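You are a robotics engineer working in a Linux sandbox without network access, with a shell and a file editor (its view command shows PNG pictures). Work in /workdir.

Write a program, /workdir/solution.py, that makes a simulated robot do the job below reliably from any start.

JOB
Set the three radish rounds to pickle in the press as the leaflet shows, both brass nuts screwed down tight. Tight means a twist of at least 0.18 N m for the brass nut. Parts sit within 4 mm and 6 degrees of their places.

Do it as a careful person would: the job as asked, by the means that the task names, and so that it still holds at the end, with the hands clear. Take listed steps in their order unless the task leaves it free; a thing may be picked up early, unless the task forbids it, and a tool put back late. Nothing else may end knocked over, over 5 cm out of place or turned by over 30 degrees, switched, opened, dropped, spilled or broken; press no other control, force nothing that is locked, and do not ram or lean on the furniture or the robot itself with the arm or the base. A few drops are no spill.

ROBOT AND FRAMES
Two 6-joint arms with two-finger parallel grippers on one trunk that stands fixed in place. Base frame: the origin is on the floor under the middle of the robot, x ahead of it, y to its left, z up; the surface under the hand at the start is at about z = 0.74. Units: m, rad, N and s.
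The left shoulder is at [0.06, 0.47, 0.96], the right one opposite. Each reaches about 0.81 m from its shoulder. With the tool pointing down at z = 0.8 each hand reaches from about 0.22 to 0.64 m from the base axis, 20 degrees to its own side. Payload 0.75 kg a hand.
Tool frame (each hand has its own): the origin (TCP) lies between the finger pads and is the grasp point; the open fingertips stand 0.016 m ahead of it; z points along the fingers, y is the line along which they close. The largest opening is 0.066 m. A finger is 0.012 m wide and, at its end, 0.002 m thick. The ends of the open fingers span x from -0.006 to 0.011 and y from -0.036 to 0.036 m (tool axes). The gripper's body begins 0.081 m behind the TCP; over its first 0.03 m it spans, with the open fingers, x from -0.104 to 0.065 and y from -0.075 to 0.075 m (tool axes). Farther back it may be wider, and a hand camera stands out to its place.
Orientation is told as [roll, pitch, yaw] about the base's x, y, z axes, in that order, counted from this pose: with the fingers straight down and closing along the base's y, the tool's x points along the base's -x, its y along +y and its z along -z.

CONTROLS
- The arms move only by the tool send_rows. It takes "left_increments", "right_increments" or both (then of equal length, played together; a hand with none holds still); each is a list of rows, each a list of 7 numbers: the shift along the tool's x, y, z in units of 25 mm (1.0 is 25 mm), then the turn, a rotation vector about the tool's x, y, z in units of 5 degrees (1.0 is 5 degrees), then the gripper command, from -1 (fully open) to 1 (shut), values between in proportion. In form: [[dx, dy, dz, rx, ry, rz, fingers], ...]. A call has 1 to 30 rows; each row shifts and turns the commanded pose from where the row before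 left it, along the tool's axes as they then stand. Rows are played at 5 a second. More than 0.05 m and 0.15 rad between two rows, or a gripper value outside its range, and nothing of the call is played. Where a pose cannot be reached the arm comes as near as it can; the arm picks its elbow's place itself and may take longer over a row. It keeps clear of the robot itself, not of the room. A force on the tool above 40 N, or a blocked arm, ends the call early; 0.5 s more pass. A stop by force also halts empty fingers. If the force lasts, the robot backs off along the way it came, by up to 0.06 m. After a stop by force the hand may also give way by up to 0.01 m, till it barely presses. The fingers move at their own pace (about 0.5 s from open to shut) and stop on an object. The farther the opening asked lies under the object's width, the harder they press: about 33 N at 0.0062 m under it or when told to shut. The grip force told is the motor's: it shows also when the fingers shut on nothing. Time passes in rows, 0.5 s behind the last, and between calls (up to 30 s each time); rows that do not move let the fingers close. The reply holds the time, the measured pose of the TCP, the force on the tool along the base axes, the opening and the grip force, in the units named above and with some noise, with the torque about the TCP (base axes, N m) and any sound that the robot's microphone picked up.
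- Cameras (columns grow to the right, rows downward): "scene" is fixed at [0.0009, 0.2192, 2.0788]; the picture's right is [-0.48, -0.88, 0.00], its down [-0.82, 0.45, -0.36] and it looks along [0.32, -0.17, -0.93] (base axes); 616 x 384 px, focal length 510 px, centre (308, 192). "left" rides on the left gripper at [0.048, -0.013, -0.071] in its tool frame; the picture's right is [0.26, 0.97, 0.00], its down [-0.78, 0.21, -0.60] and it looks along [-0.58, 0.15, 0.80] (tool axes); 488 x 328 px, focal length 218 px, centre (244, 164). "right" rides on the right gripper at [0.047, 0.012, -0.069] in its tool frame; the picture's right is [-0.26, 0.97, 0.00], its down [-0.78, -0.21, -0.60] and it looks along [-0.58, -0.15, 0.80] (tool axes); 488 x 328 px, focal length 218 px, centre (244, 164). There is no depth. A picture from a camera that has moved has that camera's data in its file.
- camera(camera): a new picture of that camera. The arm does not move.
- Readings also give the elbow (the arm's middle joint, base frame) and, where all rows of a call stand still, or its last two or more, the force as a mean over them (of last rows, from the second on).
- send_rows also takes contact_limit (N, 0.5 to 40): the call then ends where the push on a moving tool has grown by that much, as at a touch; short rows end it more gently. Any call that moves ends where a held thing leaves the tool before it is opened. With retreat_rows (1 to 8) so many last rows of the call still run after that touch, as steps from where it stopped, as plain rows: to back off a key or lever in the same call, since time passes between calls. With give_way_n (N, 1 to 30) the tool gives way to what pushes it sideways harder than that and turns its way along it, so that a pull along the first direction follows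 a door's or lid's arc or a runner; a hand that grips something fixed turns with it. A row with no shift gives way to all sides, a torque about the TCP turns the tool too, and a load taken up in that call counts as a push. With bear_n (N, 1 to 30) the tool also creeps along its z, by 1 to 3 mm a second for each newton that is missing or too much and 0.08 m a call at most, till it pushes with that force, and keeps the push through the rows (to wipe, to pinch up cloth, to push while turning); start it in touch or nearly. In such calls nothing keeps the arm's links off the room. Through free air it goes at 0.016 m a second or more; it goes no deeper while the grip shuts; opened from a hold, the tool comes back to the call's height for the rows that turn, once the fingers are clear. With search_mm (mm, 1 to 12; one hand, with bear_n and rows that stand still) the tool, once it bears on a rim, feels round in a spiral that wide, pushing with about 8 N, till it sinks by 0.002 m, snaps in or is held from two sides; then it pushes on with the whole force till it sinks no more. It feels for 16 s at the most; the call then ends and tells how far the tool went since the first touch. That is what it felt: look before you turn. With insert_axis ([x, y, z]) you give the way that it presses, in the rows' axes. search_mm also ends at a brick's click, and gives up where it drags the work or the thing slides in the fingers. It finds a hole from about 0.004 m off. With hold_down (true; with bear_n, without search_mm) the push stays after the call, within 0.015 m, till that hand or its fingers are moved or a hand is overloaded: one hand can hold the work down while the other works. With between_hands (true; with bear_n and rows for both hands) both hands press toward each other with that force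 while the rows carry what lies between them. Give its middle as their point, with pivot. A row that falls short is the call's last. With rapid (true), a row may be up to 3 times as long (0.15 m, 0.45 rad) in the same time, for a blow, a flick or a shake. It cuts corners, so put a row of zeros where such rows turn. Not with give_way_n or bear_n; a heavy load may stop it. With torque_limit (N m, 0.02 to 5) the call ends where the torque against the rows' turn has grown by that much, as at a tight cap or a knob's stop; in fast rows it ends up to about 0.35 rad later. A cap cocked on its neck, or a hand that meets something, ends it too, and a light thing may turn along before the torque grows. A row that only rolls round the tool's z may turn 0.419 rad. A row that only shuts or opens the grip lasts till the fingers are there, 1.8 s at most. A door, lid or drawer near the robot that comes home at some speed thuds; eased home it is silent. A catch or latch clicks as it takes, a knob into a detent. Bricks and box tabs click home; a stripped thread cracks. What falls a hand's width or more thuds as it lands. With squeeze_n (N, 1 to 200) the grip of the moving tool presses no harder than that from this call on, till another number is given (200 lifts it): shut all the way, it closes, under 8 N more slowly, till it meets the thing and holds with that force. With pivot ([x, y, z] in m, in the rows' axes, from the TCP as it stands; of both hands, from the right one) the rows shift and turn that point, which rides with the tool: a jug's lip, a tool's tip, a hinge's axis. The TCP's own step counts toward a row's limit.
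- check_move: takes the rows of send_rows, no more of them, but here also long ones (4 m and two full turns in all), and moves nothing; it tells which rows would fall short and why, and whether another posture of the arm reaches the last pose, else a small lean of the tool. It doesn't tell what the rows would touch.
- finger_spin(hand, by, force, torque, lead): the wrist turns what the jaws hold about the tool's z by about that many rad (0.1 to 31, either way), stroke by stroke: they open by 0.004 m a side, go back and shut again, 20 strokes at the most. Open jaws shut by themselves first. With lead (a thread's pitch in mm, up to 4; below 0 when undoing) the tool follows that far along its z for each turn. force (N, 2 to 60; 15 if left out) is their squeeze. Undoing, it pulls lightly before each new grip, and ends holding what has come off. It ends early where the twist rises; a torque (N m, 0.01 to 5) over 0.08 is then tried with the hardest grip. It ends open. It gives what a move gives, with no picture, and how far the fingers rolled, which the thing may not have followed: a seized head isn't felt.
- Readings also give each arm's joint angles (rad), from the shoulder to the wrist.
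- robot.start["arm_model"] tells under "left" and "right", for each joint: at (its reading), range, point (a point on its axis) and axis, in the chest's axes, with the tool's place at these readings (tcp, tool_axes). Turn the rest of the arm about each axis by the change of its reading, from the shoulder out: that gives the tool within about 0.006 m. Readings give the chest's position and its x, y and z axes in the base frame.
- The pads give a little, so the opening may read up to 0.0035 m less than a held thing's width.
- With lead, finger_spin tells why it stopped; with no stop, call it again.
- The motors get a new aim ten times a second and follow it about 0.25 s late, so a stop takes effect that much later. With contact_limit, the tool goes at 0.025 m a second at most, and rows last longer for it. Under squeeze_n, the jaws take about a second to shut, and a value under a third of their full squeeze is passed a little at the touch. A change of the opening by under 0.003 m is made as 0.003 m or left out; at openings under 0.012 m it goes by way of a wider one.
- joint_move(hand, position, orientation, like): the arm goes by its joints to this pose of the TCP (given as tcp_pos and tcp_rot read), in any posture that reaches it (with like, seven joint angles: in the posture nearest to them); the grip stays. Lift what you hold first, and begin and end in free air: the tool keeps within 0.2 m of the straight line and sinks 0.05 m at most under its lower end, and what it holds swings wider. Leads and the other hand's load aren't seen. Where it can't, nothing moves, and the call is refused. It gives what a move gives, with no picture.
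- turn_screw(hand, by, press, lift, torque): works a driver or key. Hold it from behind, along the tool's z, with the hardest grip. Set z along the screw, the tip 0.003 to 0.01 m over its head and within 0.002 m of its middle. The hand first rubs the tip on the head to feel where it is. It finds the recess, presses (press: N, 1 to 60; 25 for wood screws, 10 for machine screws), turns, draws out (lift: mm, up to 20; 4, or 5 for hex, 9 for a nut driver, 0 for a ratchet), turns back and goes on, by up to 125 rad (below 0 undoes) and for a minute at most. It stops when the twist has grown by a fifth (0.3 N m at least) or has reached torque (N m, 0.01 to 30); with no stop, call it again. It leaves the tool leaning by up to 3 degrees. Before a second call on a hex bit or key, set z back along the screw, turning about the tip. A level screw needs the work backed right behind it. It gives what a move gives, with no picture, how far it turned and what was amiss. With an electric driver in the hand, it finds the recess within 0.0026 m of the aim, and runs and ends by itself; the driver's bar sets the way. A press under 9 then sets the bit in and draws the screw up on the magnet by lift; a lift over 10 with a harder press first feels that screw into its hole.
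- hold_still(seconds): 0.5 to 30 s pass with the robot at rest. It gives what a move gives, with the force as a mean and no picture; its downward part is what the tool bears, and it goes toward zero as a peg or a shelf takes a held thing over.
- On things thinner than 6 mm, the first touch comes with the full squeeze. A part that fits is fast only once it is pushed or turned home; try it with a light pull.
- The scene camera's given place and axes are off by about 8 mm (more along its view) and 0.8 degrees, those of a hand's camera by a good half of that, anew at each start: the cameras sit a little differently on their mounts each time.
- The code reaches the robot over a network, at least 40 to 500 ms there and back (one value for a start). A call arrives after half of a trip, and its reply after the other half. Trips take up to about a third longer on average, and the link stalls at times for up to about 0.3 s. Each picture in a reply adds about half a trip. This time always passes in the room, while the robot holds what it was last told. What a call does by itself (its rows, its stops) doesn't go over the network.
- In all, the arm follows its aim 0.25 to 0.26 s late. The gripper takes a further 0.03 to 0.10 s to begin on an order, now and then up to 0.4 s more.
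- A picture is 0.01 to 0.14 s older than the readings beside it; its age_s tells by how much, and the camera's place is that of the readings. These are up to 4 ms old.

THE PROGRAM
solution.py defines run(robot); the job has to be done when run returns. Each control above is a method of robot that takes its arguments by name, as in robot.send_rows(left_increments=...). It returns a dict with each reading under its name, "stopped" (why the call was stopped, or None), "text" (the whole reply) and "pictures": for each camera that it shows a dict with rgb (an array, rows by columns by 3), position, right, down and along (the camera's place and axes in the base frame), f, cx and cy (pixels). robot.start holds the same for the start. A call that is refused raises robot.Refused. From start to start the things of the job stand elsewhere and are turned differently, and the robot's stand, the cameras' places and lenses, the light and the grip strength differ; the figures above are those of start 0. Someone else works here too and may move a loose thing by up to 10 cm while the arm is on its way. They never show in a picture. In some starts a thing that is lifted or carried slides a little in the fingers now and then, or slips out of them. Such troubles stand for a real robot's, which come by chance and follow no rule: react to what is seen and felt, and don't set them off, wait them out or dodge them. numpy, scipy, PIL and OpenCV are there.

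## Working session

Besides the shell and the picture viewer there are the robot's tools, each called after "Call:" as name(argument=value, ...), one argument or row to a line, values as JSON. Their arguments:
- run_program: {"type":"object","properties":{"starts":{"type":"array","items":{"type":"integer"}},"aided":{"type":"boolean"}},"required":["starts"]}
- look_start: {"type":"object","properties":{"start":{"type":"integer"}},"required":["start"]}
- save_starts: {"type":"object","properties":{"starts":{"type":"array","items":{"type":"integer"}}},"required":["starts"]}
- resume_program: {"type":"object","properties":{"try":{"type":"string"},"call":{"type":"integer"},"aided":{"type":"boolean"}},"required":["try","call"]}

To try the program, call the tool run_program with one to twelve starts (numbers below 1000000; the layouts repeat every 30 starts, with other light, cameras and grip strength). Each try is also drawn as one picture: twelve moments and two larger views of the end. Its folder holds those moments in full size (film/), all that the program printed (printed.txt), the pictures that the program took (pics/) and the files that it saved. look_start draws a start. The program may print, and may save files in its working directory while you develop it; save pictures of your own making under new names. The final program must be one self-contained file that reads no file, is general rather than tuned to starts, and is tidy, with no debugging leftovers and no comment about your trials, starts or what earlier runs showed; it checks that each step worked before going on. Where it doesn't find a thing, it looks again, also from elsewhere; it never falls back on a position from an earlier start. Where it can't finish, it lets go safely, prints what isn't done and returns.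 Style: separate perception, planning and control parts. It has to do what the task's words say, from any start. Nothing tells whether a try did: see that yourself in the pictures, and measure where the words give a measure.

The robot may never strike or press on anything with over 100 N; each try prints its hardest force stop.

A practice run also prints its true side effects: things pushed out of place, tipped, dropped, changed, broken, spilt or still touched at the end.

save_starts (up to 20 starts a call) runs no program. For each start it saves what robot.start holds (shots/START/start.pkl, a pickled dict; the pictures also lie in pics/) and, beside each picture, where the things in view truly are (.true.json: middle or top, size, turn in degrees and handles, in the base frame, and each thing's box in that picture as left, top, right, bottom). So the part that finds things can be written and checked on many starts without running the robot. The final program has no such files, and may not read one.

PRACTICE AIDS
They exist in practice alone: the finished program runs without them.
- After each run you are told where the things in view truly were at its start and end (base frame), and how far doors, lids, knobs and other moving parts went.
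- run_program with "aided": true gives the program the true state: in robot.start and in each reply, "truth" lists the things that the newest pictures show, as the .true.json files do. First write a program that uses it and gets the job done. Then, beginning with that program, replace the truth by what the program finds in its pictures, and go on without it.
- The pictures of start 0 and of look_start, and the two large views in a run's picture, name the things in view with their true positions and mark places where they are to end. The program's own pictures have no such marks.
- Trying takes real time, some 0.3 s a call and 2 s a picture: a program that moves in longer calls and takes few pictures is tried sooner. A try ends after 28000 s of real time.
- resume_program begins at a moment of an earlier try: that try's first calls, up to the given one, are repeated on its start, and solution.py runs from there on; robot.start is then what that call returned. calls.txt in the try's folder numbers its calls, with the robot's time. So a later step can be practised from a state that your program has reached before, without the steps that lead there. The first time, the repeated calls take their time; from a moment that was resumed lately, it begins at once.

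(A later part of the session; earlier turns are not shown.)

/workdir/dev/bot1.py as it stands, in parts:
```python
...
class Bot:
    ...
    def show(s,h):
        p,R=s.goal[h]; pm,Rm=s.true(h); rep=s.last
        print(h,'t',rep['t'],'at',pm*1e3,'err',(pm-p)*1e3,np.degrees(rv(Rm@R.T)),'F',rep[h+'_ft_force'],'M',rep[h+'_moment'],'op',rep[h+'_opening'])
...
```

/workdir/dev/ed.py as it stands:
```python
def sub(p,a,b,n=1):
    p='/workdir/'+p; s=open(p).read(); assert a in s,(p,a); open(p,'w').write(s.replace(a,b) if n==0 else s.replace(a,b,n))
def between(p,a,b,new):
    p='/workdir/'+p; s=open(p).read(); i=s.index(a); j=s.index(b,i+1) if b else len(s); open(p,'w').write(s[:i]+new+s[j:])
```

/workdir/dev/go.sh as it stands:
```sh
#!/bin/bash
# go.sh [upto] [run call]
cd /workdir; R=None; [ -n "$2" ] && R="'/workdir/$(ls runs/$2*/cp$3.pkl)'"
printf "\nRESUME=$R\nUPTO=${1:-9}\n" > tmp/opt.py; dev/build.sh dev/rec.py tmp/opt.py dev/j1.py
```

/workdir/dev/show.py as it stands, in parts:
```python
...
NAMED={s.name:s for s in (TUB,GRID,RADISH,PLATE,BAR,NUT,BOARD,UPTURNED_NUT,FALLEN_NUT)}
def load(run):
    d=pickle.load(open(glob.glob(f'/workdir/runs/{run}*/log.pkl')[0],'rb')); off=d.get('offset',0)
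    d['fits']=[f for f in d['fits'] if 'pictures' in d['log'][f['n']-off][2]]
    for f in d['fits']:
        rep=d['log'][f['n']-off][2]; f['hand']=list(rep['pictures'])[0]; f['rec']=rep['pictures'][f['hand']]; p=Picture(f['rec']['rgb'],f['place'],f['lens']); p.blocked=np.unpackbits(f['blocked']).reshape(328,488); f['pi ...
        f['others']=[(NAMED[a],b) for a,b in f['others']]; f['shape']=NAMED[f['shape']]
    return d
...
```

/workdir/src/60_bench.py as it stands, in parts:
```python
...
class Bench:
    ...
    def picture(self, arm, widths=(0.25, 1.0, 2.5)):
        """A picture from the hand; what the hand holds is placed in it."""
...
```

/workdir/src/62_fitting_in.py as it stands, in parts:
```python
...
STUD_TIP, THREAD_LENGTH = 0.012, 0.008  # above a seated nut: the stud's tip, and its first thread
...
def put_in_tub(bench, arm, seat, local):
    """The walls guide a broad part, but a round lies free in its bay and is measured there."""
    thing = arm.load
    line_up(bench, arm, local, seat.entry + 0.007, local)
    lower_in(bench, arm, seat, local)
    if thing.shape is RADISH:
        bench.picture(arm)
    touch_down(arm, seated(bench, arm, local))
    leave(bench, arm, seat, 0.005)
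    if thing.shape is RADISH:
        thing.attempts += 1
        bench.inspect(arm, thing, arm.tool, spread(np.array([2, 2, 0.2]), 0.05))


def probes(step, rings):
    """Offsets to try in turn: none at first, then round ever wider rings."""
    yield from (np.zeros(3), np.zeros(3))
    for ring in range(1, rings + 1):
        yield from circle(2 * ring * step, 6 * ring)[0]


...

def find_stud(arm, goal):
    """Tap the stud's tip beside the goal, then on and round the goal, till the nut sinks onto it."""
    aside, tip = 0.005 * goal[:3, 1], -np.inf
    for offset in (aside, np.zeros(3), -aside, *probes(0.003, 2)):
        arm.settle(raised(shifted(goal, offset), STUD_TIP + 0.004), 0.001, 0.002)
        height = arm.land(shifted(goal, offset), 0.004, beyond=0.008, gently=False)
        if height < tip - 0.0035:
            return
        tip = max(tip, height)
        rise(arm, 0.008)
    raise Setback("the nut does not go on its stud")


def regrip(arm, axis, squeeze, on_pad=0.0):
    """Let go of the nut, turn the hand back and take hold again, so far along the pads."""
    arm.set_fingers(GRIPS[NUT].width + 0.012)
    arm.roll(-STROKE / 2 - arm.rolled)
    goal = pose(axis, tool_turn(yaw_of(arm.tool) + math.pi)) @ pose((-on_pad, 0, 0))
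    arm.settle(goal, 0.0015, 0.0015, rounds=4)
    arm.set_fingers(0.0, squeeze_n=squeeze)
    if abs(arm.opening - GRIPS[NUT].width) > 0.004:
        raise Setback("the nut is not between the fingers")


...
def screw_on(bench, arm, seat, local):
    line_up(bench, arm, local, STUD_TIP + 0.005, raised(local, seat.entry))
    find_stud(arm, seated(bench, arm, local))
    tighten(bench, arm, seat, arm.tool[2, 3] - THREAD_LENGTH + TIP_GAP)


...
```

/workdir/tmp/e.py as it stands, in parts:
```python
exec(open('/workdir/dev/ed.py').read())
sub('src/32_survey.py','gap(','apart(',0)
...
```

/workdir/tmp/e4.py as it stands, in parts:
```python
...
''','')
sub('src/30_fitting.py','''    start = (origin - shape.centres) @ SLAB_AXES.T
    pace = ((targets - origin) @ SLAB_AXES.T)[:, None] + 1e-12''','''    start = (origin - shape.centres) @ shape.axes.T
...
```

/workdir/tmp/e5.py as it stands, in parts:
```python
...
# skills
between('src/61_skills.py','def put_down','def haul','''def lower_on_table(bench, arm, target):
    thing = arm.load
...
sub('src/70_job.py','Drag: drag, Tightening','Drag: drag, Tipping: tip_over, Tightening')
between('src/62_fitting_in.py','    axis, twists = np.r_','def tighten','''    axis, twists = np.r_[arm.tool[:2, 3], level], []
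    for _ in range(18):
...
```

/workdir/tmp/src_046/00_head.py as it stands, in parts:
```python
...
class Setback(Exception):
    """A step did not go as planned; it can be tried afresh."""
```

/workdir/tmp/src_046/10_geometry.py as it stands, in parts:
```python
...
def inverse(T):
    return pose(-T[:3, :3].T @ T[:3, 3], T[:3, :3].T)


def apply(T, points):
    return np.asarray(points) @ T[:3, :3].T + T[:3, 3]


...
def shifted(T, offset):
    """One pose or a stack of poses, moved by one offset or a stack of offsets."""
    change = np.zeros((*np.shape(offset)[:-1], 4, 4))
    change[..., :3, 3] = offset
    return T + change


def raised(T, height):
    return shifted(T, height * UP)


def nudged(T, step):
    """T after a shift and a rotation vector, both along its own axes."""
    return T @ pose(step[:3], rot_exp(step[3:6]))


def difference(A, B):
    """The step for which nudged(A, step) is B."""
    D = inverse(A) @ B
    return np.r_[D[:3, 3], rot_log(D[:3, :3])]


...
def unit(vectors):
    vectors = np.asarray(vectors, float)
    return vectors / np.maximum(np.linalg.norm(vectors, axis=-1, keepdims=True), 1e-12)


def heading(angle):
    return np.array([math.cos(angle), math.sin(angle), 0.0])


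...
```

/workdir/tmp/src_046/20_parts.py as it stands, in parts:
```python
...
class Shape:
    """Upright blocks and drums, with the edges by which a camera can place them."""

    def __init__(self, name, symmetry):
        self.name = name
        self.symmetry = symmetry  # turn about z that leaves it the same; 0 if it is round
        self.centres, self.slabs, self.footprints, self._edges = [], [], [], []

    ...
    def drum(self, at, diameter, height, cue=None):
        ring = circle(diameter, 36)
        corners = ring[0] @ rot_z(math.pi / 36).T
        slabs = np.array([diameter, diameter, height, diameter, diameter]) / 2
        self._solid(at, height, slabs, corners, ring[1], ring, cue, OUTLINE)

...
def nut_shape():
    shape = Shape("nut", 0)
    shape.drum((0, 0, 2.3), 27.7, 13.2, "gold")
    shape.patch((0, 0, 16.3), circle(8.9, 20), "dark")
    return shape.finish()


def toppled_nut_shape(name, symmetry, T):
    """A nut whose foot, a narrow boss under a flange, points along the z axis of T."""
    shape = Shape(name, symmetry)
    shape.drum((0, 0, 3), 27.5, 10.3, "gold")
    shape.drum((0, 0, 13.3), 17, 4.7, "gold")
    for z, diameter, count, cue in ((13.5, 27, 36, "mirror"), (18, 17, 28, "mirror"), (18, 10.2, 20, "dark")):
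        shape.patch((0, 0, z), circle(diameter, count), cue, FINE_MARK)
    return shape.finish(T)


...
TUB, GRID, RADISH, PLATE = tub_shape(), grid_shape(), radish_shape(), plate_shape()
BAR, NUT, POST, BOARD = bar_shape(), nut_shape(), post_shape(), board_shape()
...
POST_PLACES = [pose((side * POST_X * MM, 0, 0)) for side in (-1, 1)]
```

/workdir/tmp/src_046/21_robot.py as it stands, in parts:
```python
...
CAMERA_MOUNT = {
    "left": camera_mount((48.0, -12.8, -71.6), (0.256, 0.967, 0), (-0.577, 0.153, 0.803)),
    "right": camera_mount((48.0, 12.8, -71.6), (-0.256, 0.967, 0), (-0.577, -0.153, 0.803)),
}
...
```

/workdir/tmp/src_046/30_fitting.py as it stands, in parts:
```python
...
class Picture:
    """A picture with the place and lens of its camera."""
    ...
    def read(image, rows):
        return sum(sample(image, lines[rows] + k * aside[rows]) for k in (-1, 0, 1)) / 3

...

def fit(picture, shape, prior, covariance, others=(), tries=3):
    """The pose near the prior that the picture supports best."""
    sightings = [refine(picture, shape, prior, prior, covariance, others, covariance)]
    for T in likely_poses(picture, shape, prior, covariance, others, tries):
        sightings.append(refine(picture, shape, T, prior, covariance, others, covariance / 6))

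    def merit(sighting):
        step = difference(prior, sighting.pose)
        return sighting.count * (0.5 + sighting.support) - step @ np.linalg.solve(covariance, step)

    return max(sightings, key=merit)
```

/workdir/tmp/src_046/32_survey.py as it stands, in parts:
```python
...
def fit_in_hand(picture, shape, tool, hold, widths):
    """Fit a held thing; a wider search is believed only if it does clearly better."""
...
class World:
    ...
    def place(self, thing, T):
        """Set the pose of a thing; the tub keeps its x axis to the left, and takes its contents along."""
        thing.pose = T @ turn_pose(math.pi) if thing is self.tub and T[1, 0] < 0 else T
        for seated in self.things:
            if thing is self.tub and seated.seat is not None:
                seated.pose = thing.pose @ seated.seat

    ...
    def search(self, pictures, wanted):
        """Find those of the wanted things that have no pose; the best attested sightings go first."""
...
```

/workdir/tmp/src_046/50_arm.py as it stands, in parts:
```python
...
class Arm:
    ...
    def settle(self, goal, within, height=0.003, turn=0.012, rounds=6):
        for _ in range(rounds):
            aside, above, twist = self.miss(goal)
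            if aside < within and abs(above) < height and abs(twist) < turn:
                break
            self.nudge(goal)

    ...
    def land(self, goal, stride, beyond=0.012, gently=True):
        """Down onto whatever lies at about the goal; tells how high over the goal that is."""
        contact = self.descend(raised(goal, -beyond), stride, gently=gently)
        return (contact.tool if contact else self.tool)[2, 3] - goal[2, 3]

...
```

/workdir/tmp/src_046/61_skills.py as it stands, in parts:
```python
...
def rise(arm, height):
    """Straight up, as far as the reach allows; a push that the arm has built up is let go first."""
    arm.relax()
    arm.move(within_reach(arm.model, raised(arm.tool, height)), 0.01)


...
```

View /workdir/tmp/a.png

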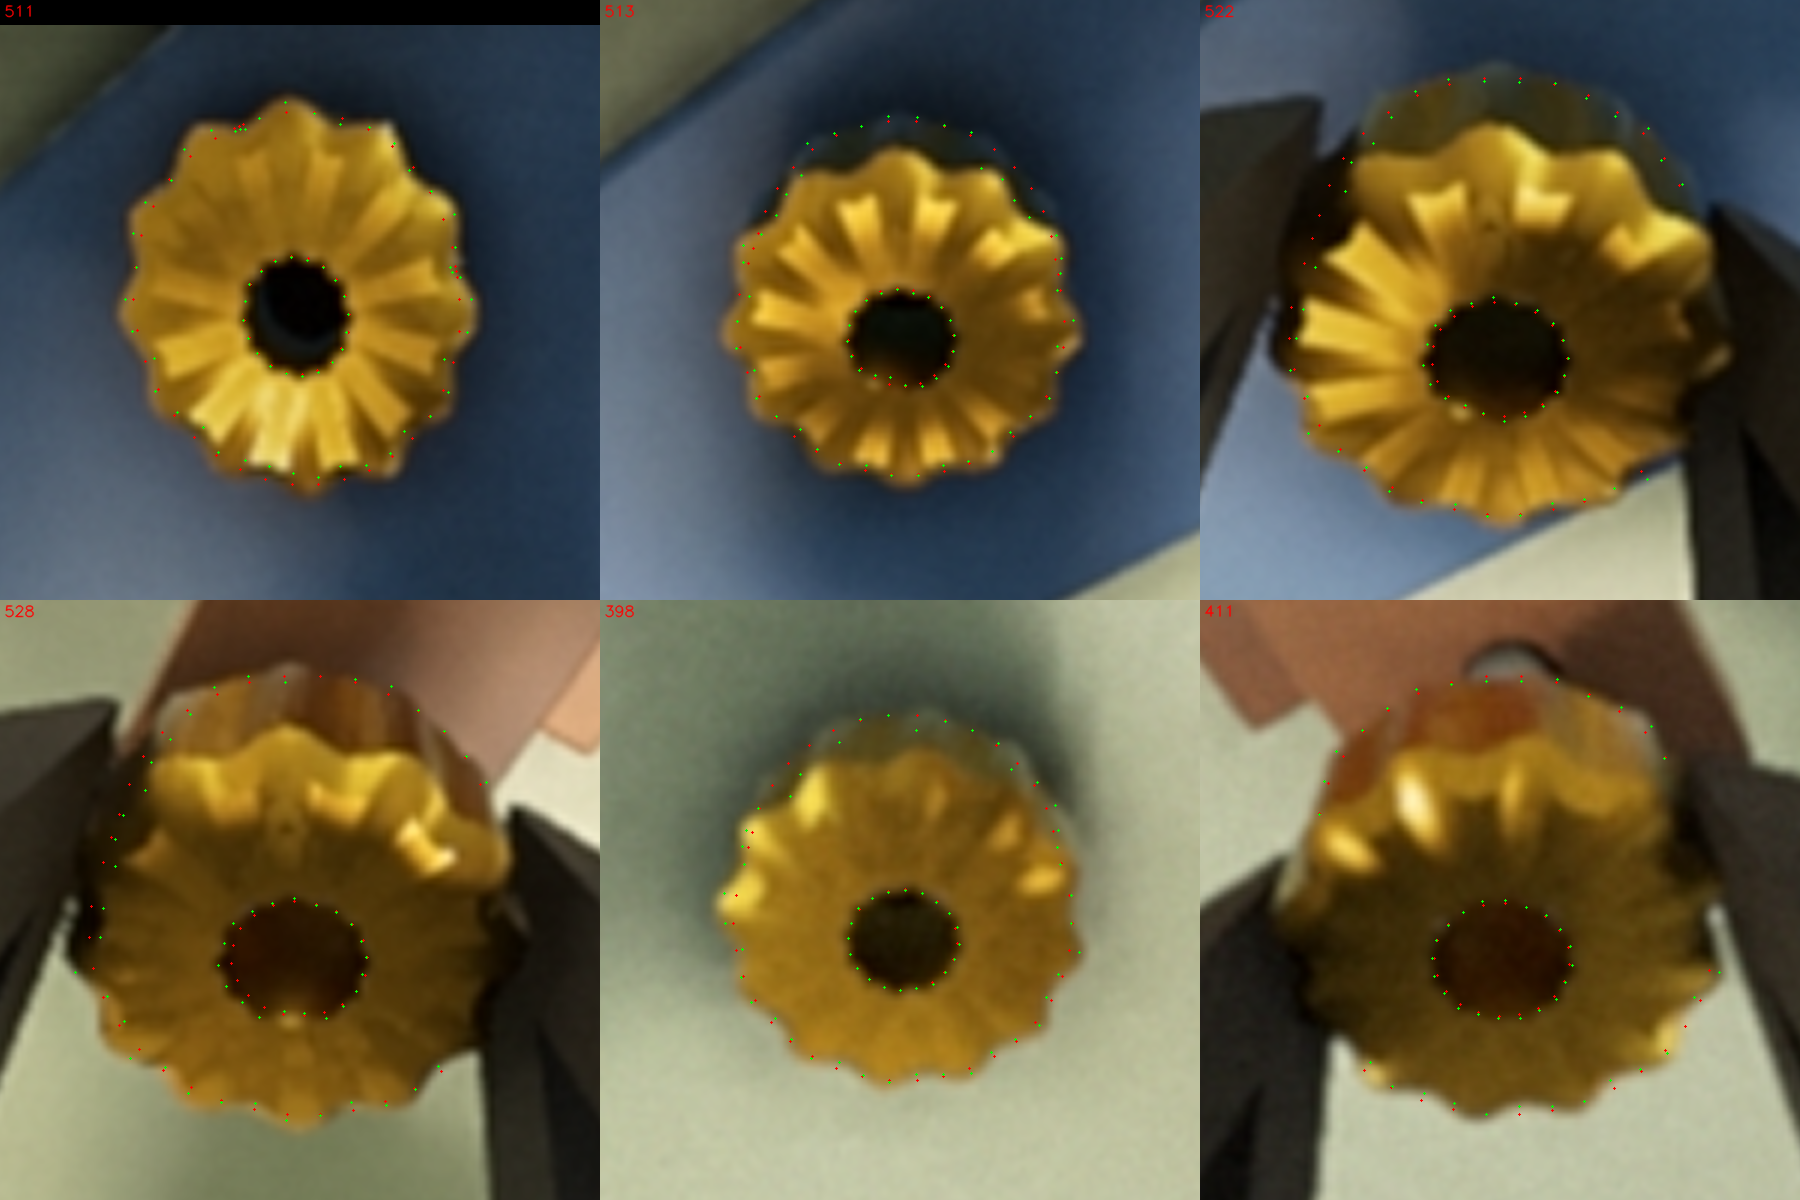

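```bash
cd /workdir; cat > dev/n4_data.py <<'E'
exec(open('/workdir/dev/show.py').read().split("if __name__")[0])
import re
out=[]
for D in sorted(glob.glob('/workdir/runs/0[345][0-9]*')):
    if D<'/workdir/runs/036' or not os.path.exists(D+'/log.pkl'): continue
    try: d=load(D.split('/')[-1])
    except Exception as e: print(D,e); continue
    L=open(D+'/dev.txt').read().split('\n'); off=d.get('offset',0)
    carries=[(int(m.group(1)),m.group(2),i) for i,l in enumerate(L) for m in [re.match(r'\[(\d+) \d+s\] CARRY nut (\w+) .*screwed',l)] if m]
    for n0,hand,li in carries:
        end=next((i for i in range(li+1,len(L)) if re.search('CARRY|SETBACK|roll|TIGHTEN',L[i])),len(L)); n1=int(re.match(r'\[(\d+)',L[min(end,len(L)-2)]).group(1)) if re.match(r'\[(\d+)',L[min(end,len(L)-2)]) else n0+60
        fs=[f for f in d['fits'] if n0<f['n']<=n1]
        tubs=[f for f in fs if f['shape'] is TUB]
        if len(tubs)<3: continue
        ft=tubs[2]; tr=ft['truth']; ns=[f for f in fs if f['shape'] is NUT and f['n']<=ft['n']]
        c=apply(ns[-1]['prior'],[0,0,.009]); nut=min([t for t in tr if t['name']=='brass nut'],key=lambda t:np.linalg.norm(c-t['centre']))
        ends=[t for k in range(n1-off+2,min(n1-off+25,len(d['log']))) for t in d['log'][k][2].get('truth') or [] if t['name']=='brass nut' and t['tilt']<4 and np.linalg.norm(np.array(t['centre'])-nut['centre'])<.03]
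        tub=[t for t in tr if t['name']=='press tub'][0]
        stud=np.median([t['centre'] for t in ends],axis=0) if ends else min([np.array(tub['centre'])+s*.1083*heading(math.radians(tub['yaw'])) for s in (-1,1)],key=lambda p:np.linalg.norm(p[:2]-c[:2]))
        taps=[re.search(r'\[ *(\S+) +(\S+) +(\S+?) *\]',l.split('descend')[1]).group(2) for l in L[li:end] if 'descend' in l][1:]
        for f in ns+tubs[:3]: f.pop('rec',None); f['pic'].rgb=f['pic'].rgb.astype(np.uint8); f['pic']._logs=None; f['pic']._cues={}
        pk=lambda f:dict(n=f['n'],rgb=f['pic'].rgb,blocked=np.packbits(f['pic'].blocked),place=f['place'],lens=f['lens'],prior=f['prior'],cov=f['cov'],pose=f['pose'],others=[(a.name,b) for a,b in f['others']],truth=f['truth'])
        out.append(dict(name=D[-11:],hand=hand,nuts=[pk(f) for f in ns],tubs=[pk(f) for f in tubs[:3]],stud=stud,nut=np.array(nut['centre']),taps=taps))
pickle.dump(out,open('/workdir/tmp/n4.pkl','wb')); print(len(out))
E
python dev/n4_data.py; cat > dev/n4.py <<'E'
exec(open('/workdir/dev/show.py').read().split("if __name__")[0])
data=pickle.load(open('/workdir/tmp/n4.pkl','rb')); fit0=fit
def mk(f):
    p=Picture(f['rgb'],f['place'],f['lens']); p.blocked=np.unpackbits(f['blocked']).reshape(328,488); return p
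def ranged(sig):
    def fit_(picture,shape,prior,cov,others=(),tries=3):
        s=fit0(picture,shape,prior,cov,others,tries)
        if not sig: return s
        sight=np.r_[unit(apply(inverse(s.pose),picture.place[:3,3])-[0,0,.014]),0,0,0]; K=np.linalg.solve(cov,sight)
        return s._replace(pose=nudged(s.pose,sight*(K@difference(s.pose,prior))/(K@sight+sig**-2)))
    return fit_
def go(e,sig):
    globals()['fit']=ranged(sig); ns=sorted({f['n'] for f in e['nuts']}); G={n:[f for f in e['nuts'] if f['n']==n] for n in ns}; M=inverse(CAMERA_MOUNT[e['hand']]); hold=None; T=None; lat=[]
    for n in ns:
        f=G[n][-1]; pic=mk(f); oth=[(NAMED[a],b) for a,b in f['others']]
        if oth:
            T=fit(pic,NUT,f['prior'] if T is None else T,f['cov'],oth).pose; dl=(T-f['pose'])[:3,3]
        else:
            tool=f['place']@M
            if hold is None: dl=dl-tool[:3,1]*(dl@tool[:3,1]); hold=inverse(tool)@shifted(G[n][0]['prior'],dl); w=(1,2.5)
            else: w=(.25,1,2.5)
            T=fit_in_hand(pic,NUT,tool,hold,w).pose; new=inverse(tool)@T; a,b=[apply(CAMERA_MOUNT[e['hand']].__class__ and M@h,[0,0,.016]) for h in (hold,new)]; lat.append(np.linalg.norm(np.cross(unit(a),b))*1e3); hold=new
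    c=apply(T,[0,0,.009]); est=min([(e['tubs'][2]['pose']@p)[:3,3] for p in POST_PLACES],key=lambda p:np.linalg.norm(p[:2]-c[:2]))
    err=(c-e['nut'])-np.r_[est[:2]-e['stud'][:2],est[2]-.74]
    return np.r_[tool[:3,:3].T@err*1e3,(c-e['nut'])[2]*1e3],lat
sigs=eval(sys.argv[1]); R=[]
for e in data:
    r=[go(e,s*1e-3) for s in sigs]; R.append([x[0] for x in r]); print(e['name'],e['hand'][0],*[x[0].round(1) for x in r],np.round(r[-1][1],1),' '.join(e['taps']))
R=np.array(R); print(R.mean(0)); print(R.std(0))
E
python dev/n4.py "(0,2,5)" | cut -c1-170
```

```text
48
/036_start0 r [-1.6 -0.7  2.7 -1.8] [-1.8 -0.7  3.1 -2.2] [-1.6 -0.7  2.7 -1.8] [0.6 0.  0.  0. ] 6.6
/036_start0 l [-2.4 -0.4  4.7 -2.3] [-2.3 -0.4  4.6 -2.2] [-1.7 -0.6  3.4 -1. ] [0.4 0.2 0.1 0.1] 9.5 4.
/036_start5 r [-2.  -0.2  0.8 -0.6] [-2.3 -0.4  1.5 -1.4] [-2.2 -0.3  1.1 -1. ] [0.7 0.1 0.  0. ] 6.9
/036_start5 l [-1.2 -1.   3.8 -4. ] [-0.7 -1.2  2.9 -3.1] [ 0.1 -1.5  1.6 -1.7] [1.2 0.  0.1 0. ] 4.6
/037_start1 r [-0.5 -0.4  3.1 -2.2] [-0.  -0.2  2.4 -1.5] [ 0.6  0.1  1.3 -0.4] [0.1 0.1 0.  0. ] 4.7
/037_start1 l [ 0.4 -0.5  4.7 -0.7] [ 0.4 -0.5  4.7 -0.6] [ 0.7 -0.6  4.1 -0.1] [0.9 0.  0.  0. ] 3.9
/037_start2 r [-1.9 -1.6  1.8 -2. ] [-1.3 -1.5  1.1 -1.3] [-1.1 -1.4  0.8 -1. ] [0.4 0.3 0.  0. ] 9.5 8.2 13.3 11.6 11. 6.1
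/037_start2 l [-0.5 -1.   1.6 -0.7] [-0.6 -1.   1.8 -0.9] [-0.2 -1.1  1.1 -0.2] [1.6 0.1 0.1 0. ] 6.6
/037_start4 r [ 1.6  0.   3.7 -0.2] [ 1.6  0.   3.6 -0.1] [ 1.7  0.   3.5 -0. ] [0.3 0.1 0.  0. ] 4.3
/037_start4 l [-2.7  3.9  1.9 -0.9] [-2.8  4.   2.  -1. ] [-2.3  3.8  1.2 -0.2] [0.4 0.1 0.2 0.1] 6.3
/037_start6 r [-2.5 -0.5  7.2 -6.7] [-12.7  -1.7  18.3 -17.8] [ 0.3  0.1  1.2 -0.8] [1.1 0.  0.1 0.1] 6.2
/038_start6 r [-1.4 -0.9  1.7 -1.9] [-1.3 -0.9  1.6 -1.8] [-0.9 -0.7  0.9 -1.1] [0.5 0.1 0.  0. ] 6.2
039_start10 r [-2.9 -0.9  2.7 -3.4] [-1.9 -0.4  1.  -1.7] [-1.4 -0.2  0.2 -0.9] [1.4 0.  0.  0. ] 6.6
039_start10 l [-1.2  2.2  1.5 -0.3] [-1.2  2.2  1.6 -0.3] [-1.2  2.1  1.5 -0.2] [0.3 0.2 0.1 0. ] 6.5
039_start11 r [-0.7 -0.   4.4 -2.8] [-0.4  0.1  3.9 -2.2] [ 0.3  0.1  2.8 -1.1] [0.5 0.1 0.1 0. ] 8.
039_start11 l [-0.1 -0.2  5.8 -2.4] [-0.1 -0.2  5.8 -2.4] [-0.3 -0.1  6.  -2.6] [0.3 0.2 0.  0. ] 2.9 3.1 10.2
/039_start7 r [-2.3  0.4  3.8 -1.5] [-2.   0.4  3.2 -1. ] [-1.7  0.5  2.9 -0.6] [0.4 0.  0.  0.1] 4.4
/039_start7 l [-0.1  0.7  0.5  0.3] [-0.3  0.8  0.9 -0.1] [-0.   0.7  0.4  0.4] [0.7 0.  0.2 0. ] 7.
/039_start9 r [-0.9 -0.1  5.6 -1.9] [-0.6 -0.   4.9 -1.3] [-0.3  0.   4.5 -0.8] [0.6 0.1 0.1 0. ] 2.8 8.4
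/040_start9 r [-1.2 -1.4  6.6 -2.3] [-0.6 -1.3  5.6 -1.2] [-0.1 -1.2  4.9 -0.5] [0.8 0.  0.1 0. ] 15.1 13.6 14.9 9.4
/040_start9 l [-0.7 -1.8  0.2  0.7] [-0.3 -2.  -0.6  1.4] [-0.2 -2.  -0.7  1.6] [0.8 0.6 0.  0. ] 20.9 15.6
041_start12 r [-0.4  0.1  2.1 -0.6] [-0.4  0.1  2.  -0.5] [-0.   0.2  1.4  0.1] [0.3 0.  0.  0. ] 17.9 12.3
041_start12 l [-1.3  0.3  1.9  1. ] [-1.2  0.3  1.8  1.1] [-0.7  0.1  1.   1.9] [0.5 0.  0.1 0.1] 18.8 13.9
041_start13 r [-1.8  0.4  1.7 -0.8] [-1.6  0.5  1.4 -0.4] [-1.4  0.5  0.9  0. ] [0.3 0.2 0.  0. ] 19.6 14.2
041_start13 l [-2.1  3.3  1.3 -1. ] [-2.   3.3  1.1 -0.8] [-1.6  3.2  0.5 -0.2] [0.7 0.2 0.  0.1] 19.9 14.9
041_start14 r [ 0.7  0.2  1.2 -0.9] [ 0.8  0.2  1.2 -0.9] [ 1.   0.3  0.8 -0.5] [0.6 0.1 0.  0. ] 20.8 14.9
041_start14 l [-1.8 -0.1  1.8  0.2] [-1.8 -0.   1.8  0.2] [-1.8 -0.1  1.7  0.3] [0.3 0.2 0.  0.1] 19.7 14.4
045_start15 r [ 0.5 -0.3  1.6 -1.5] [ 0.6 -0.2  1.5 -1.4] [ 0.9 -0.2  0.9 -0.8] [0.2 0.1 0.1 0. ] 19.7 14.2
045_start15 l [-1.5  3.   0.8  0.2] [-1.8  3.1  1.3 -0.3] [-1.5  3.   0.8  0.2] [0.5 0.  0.1 0. ] 20.3 15.
045_start16 r [0.3 0.9 0.  0.5] [0.1 0.9 0.3 0.3] [ 0.5  0.9 -0.3  0.8] [0.2 0.1 0.  0. ] 21.4 15.2
045_start16 l [-2.2  3.1  1.2 -0.1] [-2.1  3.1  1.2 -0.1] [-2.2  3.1  1.3 -0.2] [1.  0.1 0.1 0. ] 20.5 15.1
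045_start17 r [-1.9 -0.9  1.4 -1.3] [-3.5 -1.1  4.2 -4.1] [-2.4 -1.1  2.5 -2.4] [0.7 0.1 0.3 0.1] 20.5 14.8
045_start17 l [ 0.   0.1  2.4 -1. ] [-0.   0.1  2.5 -1. ] [ 0.2  0.1  2.1 -0.6] [0.5 0.1 0.1 0.1] 19.8 14.
045_start29 r [-0.5  0.7  2.2 -1.6] [-0.4  0.7  2.1 -1.6] [-0.1  0.8  1.6 -1. ] [0.3 0.2 0.1 0. ] 19.3 13.8
045_start29 l [-3.5  1.   4.5  0.1] [-3.6  1.   4.6 -0. ] [-3.2  1.   4.   0.6] [0.3 0.2 0.  0. ] 16. 11.2
046_start18 r [-0.6  0.   2.1 -2.1] [-0.2  0.1  1.6 -1.6] [ 0.1  0.1  1.2 -1.1] [0.4 0.  0.  0. ] 19.9 14.4
046_start18 l [-1.7  1.2  4.1 -3.6] [-1.3  1.   3.4 -2.9] [-1.2  1.   3.1 -2.7] [0.1 0.1 0.1 0.1] 18.1 18. 18. 17.9 12.6
046_start19 r [-1.  -0.6  2.6 -0.3] [-0.8 -0.6  2.3 -0.1] [-0.6 -0.5  1.9  0.3] [0.4 0.1 0.1 0.1] 18.7 12.9
046_start21 r [-1.6  0.3  3.5 -2.2] [-1.5  0.3  3.3 -1.9] [-1.2  0.3  2.8 -1.4] [0.2 0.  0.1 0.1] 18.4 12.9
046_start21 l [-3.3  4.6  3.3 -2.2] [-3.5  4.7  3.7 -2.6] [-2.6  4.5  2.3 -1.2] [0.4 0.1 0.  0.1] 18.1 12.7
049_start19 r [-0.  -0.8  3.1 -0.2] [ 0.1 -0.8  2.8  0.1] [ 0.3 -0.8  2.6  0.3] [0.3 0.1 0.1 0. ] 18.3 12.9
049_start19 l [-1.7 -0.5  5.  -3.4] [-1.8 -0.5  5.1 -3.5] [-1.1 -0.7  4.  -2.4] [0.2 0.2 0.  0. ] 17.3 12.
049_start20 r [ 2.1  0.4  3.5 -1. ] [ 2.6  0.5  2.8 -0.3] [2.9 0.6 2.2 0.3] [0.1 0.  0.  0.1] 16.9 11.5
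049_start20 l [ 2.1 -1.1  3.6 -0.4] [ 2.3 -1.2  3.4 -0.1] [ 2.6 -1.3  2.9  0.4] [0.6 0.1 0.  0. ] 17.6 12.5
049_start22 r [-2.5 -0.   1.6 -1.8] [-3.  -0.2  2.4 -2.5] [-2.8 -0.1  2.2 -2.3] [0.7 0.1 0.1 0. ] 21.2 14.5
049_start22 l [-0.9  0.3  4.7 -4.7] [-0.3 -0.1  3.7 -3.7] [ 0.8 -0.6  1.8 -1.7] [0.5 0.2 0.1 0. ] 8.6 16.1 6.4
049_start23 r [-1.8  1.   2.4  0. ] [-1.4  1.1  1.9  0.5] [-1.3  1.1  1.6  0.9] [1.2 0.1 0.1 0. ] 18.4 13.1
049_start23 l [ 0.1  1.5  3.1 -1.2] [-0.1  1.6  3.4 -1.5] [1.  1.3 1.4 0.4] [0.6 0.1 0.1 0.1] 19.3 12.8
[[-1.06  0.29  2.83 -1.4 ]
 [-1.19  0.27  2.94 -1.51]
 [-0.56  0.29  1.97 -0.55]]
[[1.26 1.39 1.65 1.48]
 [2.14 1.42 2.64 2.66]
 [1.33 1.36 1.36 1.02]]
```

```bash
cd /workdir; cp -r src tmp/src_049; python dev/n4.py "(5,8,15)" | tail -6; sed -n 60,112p src/20_parts.py; cat src/21_robot.py | sed -n 1,90p; grep -n "def rest_for" -A14 src/43_planner.py
```

```text
[[-0.56  0.29  1.97 -0.55]
 [-0.49  0.27  1.83 -0.41]
 [-0.37  0.28  1.66 -0.23]]
[[1.33 1.36 1.36 1.02]
 [1.35 1.35 1.43 1.1 ]
 [1.31 1.34 1.41 0.95]]
        self.centres.append((at + UP * height / 2) * MM)
        self.slabs.append(np.array(slabs) * MM)
        self.footprints.append(np.vstack([corners + at, corners + at + UP * height]) * MM)
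        if cue is None:
            return
        points, normals = ring
        for level, face in ((0, -UP), (height, UP)):
            self.line(points + at + UP * level, np.cross(UP, normals), face, normals, cue, kind, index)
        rise = np.arange(2.5, height - 2, 3.5)[:, None] * UP
        for k, corner in enumerate(corners):
            self.line(corner + at + rise, UP, walls[k], walls[(k + 1) % len(walls)], cue, kind, index)

    def block(self, at, length, width, height, cue=None, spacing=4):
        corners = np.array([[1, 1, 0], [-1, 1, 0], [-1, -1, 0], [1, -1, 0]]) * [length, width, 0]
        slabs = length / 2, width / 2, height / 2, length + width, length + width
        self._solid(at, height, slabs, corners / 2, circle(1, 4)[1],
                    rectangle(length, width, spacing), cue, CORNER)

    def drum(self, at, diameter, height, cue=None):
        ring = circle(diameter, 36)
        corners = ring[0] @ rot_z(math.pi / 36).T
        slabs = np.array([diameter, diameter, height, diameter, diameter]) / 2
        self._solid(at, height, slabs, corners, ring[1], ring, cue, OUTLINE)

    def patch(self, at, ring, cue, kind=MARK):
        """The border of a level patch on the first solid; the cue falls along the ring's normals."""
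        self.line(ring[0] + at, np.cross(UP, ring[1]), UP, ring[1], cue, kind, 0)

    def top_at(self, point):
        """Height of the highest broad face over a point; 0 beside the shape."""
        within = (np.abs(point - self.centres) < self.slabs[:, :3])[:, :2].all(1)
        within &= self.slabs[:, :2].min(1) > 0.008
        return max((self.centres[:, 2] + self.slabs[:, 2])[within], default=0.0)

    def finish(self, T=np.eye(4)):
        """Complete the shape, with all that was added laid into the pose T."""
        table = np.vstack(self._edges)
        self.point = apply(T, table[:, :3])
        self.tangent, self.face, self.other = (table[:, k:k + 3] @ T[:3, :3].T for k in (3, 6, 9))
        self.cue, self.kind, self.solid = table[:, 12:].astype(int).T
        self.centres, self.slabs = apply(T, np.reshape(self.centres, (-1, 3))), np.array(self.slabs)
        self.axes, self.footprints = SLAB_AXES @ T[:3, :3].T, [apply(T, part) for part in self.footprints]
        self.corners = np.vstack(self.footprints) if self.footprints else self.point
        self.size = np.r_[np.ptp(self.corners[:, :2], axis=0), self.corners[:, 2].max()]
        return self


def tub_shape():
    shape = Shape("tub", math.pi)
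    shape.block((0, 0, 0), 250, 116, 14, "brown", spacing=5)
    shape.block((0, 0, 14), 171, 82, 8)
    for side in (-1, 1):
        shape.block((0, side * 43, 14), 178, 3.5, 52)


# ======================================================================================
# Models: the arms, the grippers and their cameras
# ======================================================================================

SIDE = {"left": -1.0, "right": 1.0}
SHOULDER = {hand: np.array([0.06, -0.47 * side, 0.96]) for hand, side in SIDE.items()}
UPPER_ARM, ELBOW_SET, FOREARM, HAND_LENGTH = 0.3, 0.06, 0.3, 0.2
POINTING_DOWN = np.diag([-1.0, 1.0, -1.0])
FULL_OPENING = 0.066
FINGERTIP = 0.016


def camera_mount(position_mm, right, along):
    right, along = unit(right), unit(along)
    down = unit(np.cross(along, right))
    return pose(np.array(position_mm) * MM, np.c_[np.cross(down, along), down, along])


CAMERA_MOUNT = {
    "left": camera_mount((48.0, -12.8, -71.6), (0.256, 0.967, 0), (-0.577, 0.153, 0.803)),
    "right": camera_mount((48.0, 12.8, -71.6), (-0.256, 0.967, 0), (-0.577, -0.153, 0.803)),
}

# Two convex hulls that cover a finger; y counts outward from its pad.
FINGER_HULLS = [
    np.array([[8, 1.5, 19.4], [-3.2, 1.5, 19.4], [26, 1.5, -55], [26, 23, -55],
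              [-16, 1.5, -55], [-16, 23, -55]]) * MM,
    np.array([[-3, 4, -15], [-2, 22, -26], [25, 2, -46], [27, 25, -46], [29, 2, -51],
              [29, 21, -70], [-29, 8, -53], [-30, 26, -66]]) * MM,
]
# The robot keeps the hand, taken as these balls (middle and radius), off its own stand.
HAND_BALLS = np.array([[0, 31, -9, 30], [0, -31, -9, 30], [0, 34, -65, 48], [0, -34, -65, 48],
                       [-84, 0, -123, 43], [55, 0, -87, 19]]) * MM
STAND_FRONT, STAND_TOP = 0.177, 0.833


def forward(hand, q):
    """Pose of the tool at the six joint angles, or at a stack of them."""
    s, q = SIDE[hand], np.moveaxis(q, -1, 0)
    R = rot_z(s * q[0]) @ rot_y(q[1])
    position = SHOULDER[hand] + R @ [ELBOW_SET, 0.0, UPPER_ARM]
    R = R @ rot_y(q[2])
    position = position + FOREARM * R[..., 2]
    R = R @ rot_z(s * q[3]) @ rot_y(q[4]) @ rot_z(s * q[5])
    return pose(position + HAND_LENGTH * R[..., 2], R)


def wrist_of(T):
    return T[..., :3, 3] - HAND_LENGTH * T[..., :3, 2]


def joints_for(hand, T):
    """Joint angles for one pose or a stack of poses; beyond reach the arm is straight."""
    x, y, z = np.moveaxis(wrist_of(T) - SHOULDER[hand], -1, 0)
    upper, offset = math.hypot(UPPER_ARM, ELBOW_SET), math.atan2(ELBOW_SET, UPPER_ARM)
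    cosine = (x * x + y * y + z * z - upper ** 2 - FOREARM ** 2) / (2 * upper * FOREARM)
    bend = np.arccos(np.clip(cosine, -1, 1))
    q1 = np.arctan2(y, x)
    q2 = (np.arctan2(np.hypot(x, y), z) - offset
          - np.arctan2(FOREARM * np.sin(bend), upper + FOREARM * np.cos(bend)))
    q3 = bend + offset
    c1, s1, c2, s2 = np.cos(q1), np.sin(q1), np.cos(q2 + q3), np.sin(q2 + q3)
    M = matrices([[c1 * c2, s1 * c2, -s2], [-s1, c1, 0 * c1], [c1 * s2, s1 * s2, c2]]) @ T[..., :3, :3]
    q4 = np.arctan2(M[..., 1, 2], M[..., 0, 2])
    q5 = np.arccos(np.clip(M[..., 2, 2], -1, 1))
    q6 = np.arctan2(M[..., 2, 1], -M[..., 2, 0])
    s = SIDE[hand]
    return np.stack([s * q1, q2, q3, s * q4, q5, s * q6], axis=-1)


def read_pose(reply, hand):
    turn = Rotation.from_euler("xyz", reply[hand + "_tcp_rot"]).as_matrix()
    return pose(reply[hand + "_tcp_pos"], turn @ POINTING_DOWN)


def finger_shape(opening):
    """Three edges of each finger that stand against the background, in the tool frame."""
    shape = Shape("fingers", 0)
    run = np.linspace(3, 32, 14)[:, None]
    for side in (-1, 1):
        pad = side * (opening / MM / 2 + 1.57)
        front, back = np.array([7.83, pad - side * 0.75, 19.4]), np.array([-3.18, pad, 19.4])
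        for points, way, outward in (
                (front + run * [0.243, side * 0.299, -1], (0.243, side * 0.299, -1), (1, side, 0.3)),
                (back + run * [-0.172, 0, -1], (-0.172, 0, -1), (-1, -side, 0.3)),
                (back + np.linspace(2, 9, 6)[:, None] * [1, 0, 0], (1, 0, 0), (0, -side, 1))):
            shape.line(points, unit(way), -UP, unit(outward), "dark", MARK)
    return shape.finish()
162:    def rest_for(self, arm):
163-        """A free spot nearby on which the hand can put down its load, as it now holds it."""
164-        thing, grips = arm.load, GRIPS[arm.load.shape]
165-        terrain = Terrain(self.world, thing)
166-        spots = self._turned_spots(terrain, thing)
167-        tools = spots @ inverse(arm.hold)
168-        slack = np.minimum(reach_slack(arm.model, tools), reach_slack(arm.model, raised(tools, 0.05)))
169-        room = terrain.room(raised(tools, 0.004), hand_points(arm.hand, grips.width + 0.016))
170-        ways = np.linalg.norm((tools - arm.tool)[:, :3], axis=(1, 2))
171-        merits = np.minimum(slack, 0.08) * 20 + 2 * np.sign(room) + 80 * room.clip(0) - 0.3 * ways
172-        return spots[np.argmax(merits - self._distrust(arm.hand, tools))]
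173-
174-    def _presses(self, thing, shifts, passable):
175-        """Ways to put shut fingertips on top of the thing, and at which shifts each is feasible."""
176-        shape, presses, feasible = thing.shape, [], []
```

```bash
cd /workdir; python - <<'E'
exec(open('/workdir/dev/ed.py').read())
p='src/20_parts.py'
sub(p,'''    def __init__(self, name, symmetry):
        self.name = name
''','''    def __init__(self, name, symmetry, lobed=False):
        self.name, self.lobed = name, lobed
''')
sub(p,'Shape("nut", 0)','Shape("nut", 0, lobed=True)')
sub(p,'shape = Shape(name, symmetry)\n    shape.drum((0, 0, 3)','shape = Shape(name, symmetry, lobed=True)\n    shape.drum((0, 0, 3)')
p='src/30_fitting.py'
sub(p,'''def fit(picture, shape, prior''','''def ranged(picture, shape, T, prior, covariance):
    """A lobed outline tells its distance only to 6 mm, so the prior has a say along the line of sight."""
    sight = np.r_[unit(apply(inverse(T), picture.place[:3, 3]) - shape.corners.mean(0)), 0, 0, 0]
    weights = np.linalg.solve(covariance, sight)
    return nudged(T, sight * (weights @ difference(T, prior)) / (weights @ sight + 0.006 ** -2))


def fit(picture, shape, prior''')
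sub(p,'''    return max(sightings, key=merit)
''','''    best = max(sightings, key=merit)
    return best._replace(pose=ranged(picture, shape, best.pose, prior, covariance)) if shape.lobed else best
''')
p='src/62_fitting_in.py'
between(p,'def find_stud','def regrip','''def tap(bench, arm, goal, gently):
    """Down onto the stud; tells how high over the goal the nut stops, still upright in the fingers."""
    hold = arm.hold
    arm.settle(raised(goal, STUD_TIP + 0.004), 0.001, 0.002)
    height = arm.land(goal, 0.003 if gently else 0.004, 0.008, gently)
    bench.picture(arm)
    if np.linalg.norm((arm.hold - hold)[:3, 3]) > 0.0018:
        raise Setback("the nut has tipped in the fingers")
    return height


def find_stud(bench, arm, goal):
    """Feel the stud's tip beside the goal, then tap on and round the goal till the nut sinks lower."""
    aside = 0.005 * goal[:3, 1]
    tip = tap(bench, arm, shifted(goal, aside), gently=True)
    for offset in (np.zeros(3), -aside, *probes(0.003, 2)):
        rise(arm, 0.008)
        height = tap(bench, arm, shifted(goal, offset), gently=False)
        if height < tip - 0.0035:
            return
        tip = max(tip, height)
    raise Setback("the nut does not go on its stud")


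''')
sub(p,'find_stud(arm, seated','find_stud(bench, arm, seated')
p='src/61_skills.py'
sub(p,'''    bench.picture(arm)
    goal = target @''','''    with contextlib.suppress(Setback):  # a load that is not made out has to be put down all the same
        bench.picture(arm)
    goal = target @''')
E
cat dev/ed.py; grep -n "def tap" -B3 -A26 src/62_fitting_in.py; ls runs/049_start22/cp*; grep -n "^ *50[5-9]\|^ *51[0-1]" runs/049_start22/calls.txt | cut -c1-120
```

```text
def sub(p,a,b,n=1):
    p='/workdir/'+p; s=open(p).read(); assert a in s,(p,a); open(p,'w').write(s.replace(a,b) if n==0 else s.replace(a,b,n))
def between(p,a,b,new):
    p='/workdir/'+p; s=open(p).read(); i=s.index(a); j=s.index(b,i+1) if b else len(s); open(p,'w').write(s[:i]+new+s[j:])
155-    leave(bench, arm, seat, 0.014)
156-
157-
158:def tap(bench, arm, goal, gently):
159-    """Down onto the stud; tells how high over the goal the nut stops, still upright in the fingers."""
160-    hold = arm.hold
161-    arm.settle(raised(goal, STUD_TIP + 0.004), 0.001, 0.002)
162-    height = arm.land(goal, 0.003 if gently else 0.004, 0.008, gently)
163-    bench.picture(arm)
164-    if np.linalg.norm((arm.hold - hold)[:3, 3]) > 0.0018:
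165-        raise Setback("the nut has tipped in the fingers")
166-    return height
167-
168-
169-def find_stud(bench, arm, goal):
170-    """Feel the stud's tip beside the goal, then tap on and round the goal till the nut sinks lower."""
171-    aside = 0.005 * goal[:3, 1]
172-    tip = tap(bench, arm, shifted(goal, aside), gently=True)
173-    for offset in (np.zeros(3), -aside, *probes(0.003, 2)):
174-        rise(arm, 0.008)
175-        height = tap(bench, arm, shifted(goal, offset), gently=False)
176-        if height < tip - 0.0035:
177-            return
178-        tip = max(tip, height)
179-    raise Setback("the nut does not go on its stud")
180-
181-
182-def regrip(arm, axis, squeeze, on_pad=0.0):
183-    """Let go of the nut, turn the hand back and take hold again, so far along the pads."""
184-    arm.set_fingers(GRIPS[NUT].width + 0.012)
runs/049_start22/cp109.pkl
runs/049_start22/cp149.pkl
runs/049_start22/cp196.pkl
runs/049_start22/cp220.pkl
runs/049_start22/cp25.pkl
runs/049_start22/cp258.pkl
runs/049_start22/cp269.pkl
runs/049_start22/cp295.pkl
runs/049_start22/cp313.pkl
runs/049_start22/cp353.pkl
runs/049_start22/cp393.pkl
runs/049_start22/cp45.pkl
runs/049_start22/cp507.pkl
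runs/049_start22/cp574.pkl
runs/049_start22/cp619.pkl
runs/049_start22/cp655.pkl
runs/049_start22/cp68.pkl
505:505 847.2 s send_rows
506:506 848.2 s send_rows
507:507 850.1 s send_rows
508:508 856.1 s send_rows
509:509 857.0 s joint_move
510:510 863.8 s send_rows
511:511 864.0 s camera
```

```bash
cd /workdir; python - <<'E'
exec(open('/workdir/dev/ed.py').read())
p='src/62_fitting_in.py'
sub(p,'''    if np.linalg.norm((arm.hold - hold)[:3, 3]) > 0.0018:
        raise Setback("the nut has tipped in the fingers")
    return height''','''    if np.linalg.norm((arm.hold - hold)[:3, 3]) > 0.0018:
        raise Setback("the nut has tipped in the fingers")
    arm.hold = hold
    return height''')
E
cat > dev/inj2.py <<'E'

NUT.lobed=False; _tap=tap; _n=[0]
def tap(bench,arm,goal,gently):
    _n[0]+=1
    try: return _tap(bench,arm,goal,gently and _n[0]>1)
    finally: NUT.lobed=True
E
dev/go.sh 9 049_start22 507; cat dev/inj2.py >> solution.py
```

```text
2649 solution.py
```

Call:
resume_program(
  try="049_start22",
  call=507,
  aided=true,
)

```text
start 22: the program ran to its end; ended at 1107 s after 149 calls; force stops 0; side effects: none; picture: runs/050_start22/film.png
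truly, at the start (base frame, m): radish round middle [0.338, 0.057, 0.757], turned -158.0 degrees; radish round middle [0.311, -0.044, 0.755], turned 93.0 degrees; radish round middle [0.321, -0.238, 0.751], turned 122.0 degrees; press tub middle [0.497, -0.03, 0.799], turned -90.0 degrees; drain grid middle [0.597, 0.205, 0.751], turned -63.0 degrees; pressing plate middle [0.624, -0.003, 0.76], turned -95.0 degrees; cross bar middle [0.497, -0.257, 0.748], turned -12.0 degrees; brass nut middle [0.478, -0.346, 0.749], turned 23.0 degrees; brass nut middle [0.659, -0.21, 0.749], turned 134.0 degrees; small cutting board middle [0.338, 0.019, 0.743], turned -73.0 degrees; noodle chute middle [0.497, 0.348, 0.764], turned -180.0 degrees; noodle chute middle [0.497, 0.418, 0.764], turned -180.0 degrees; thumb nut middle [0.437, -0.53, 0.75], turned -90.0 degrees
truly, at the end (base frame, m): press tub middle [0.465, -0.007, 0.799], turned -92.0 degrees; pressing plate middle [0.466, -0.009, 0.809], turned -92.0 degrees; cross bar middle [0.465, -0.007, 0.838], turned 89.0 degrees; brass nut middle [0.462, -0.115, 0.855], turned 180.0 degrees; brass nut middle [0.468, 0.101, 0.855], turned 110.0 degrees; short post middle [0.367, 0.562, 0.771], turned -90.0 degrees; short post middle [0.412, 0.562, 0.771], turned -90.0 degrees; medium post middle [0.457, 0.562, 0.791], turned -90.0 degrees; thumb nut middle [0.437, -0.61, 0.75], turned -90.0 degrees; medium post middle [0.502, 0.562, 0.791], turned -90.0 degrees; thumb nut middle [0.437, -0.53, 0.75], turned -90.0 degrees; tall post middle [0.547, 0.562, 0.811], turned -90.0 degrees; post rack middle [0.502, 0.562, 0.751], turned -90.0 degrees; noodle chute middle [0.497, 0.488, 0.764], turned -180.0 degrees; tall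 post middle [0.592, 0.562, 0.811], turned -90.0 degrees; noodle chute middle [0.497, 0.418, 0.764], turned -180.0 degrees
```

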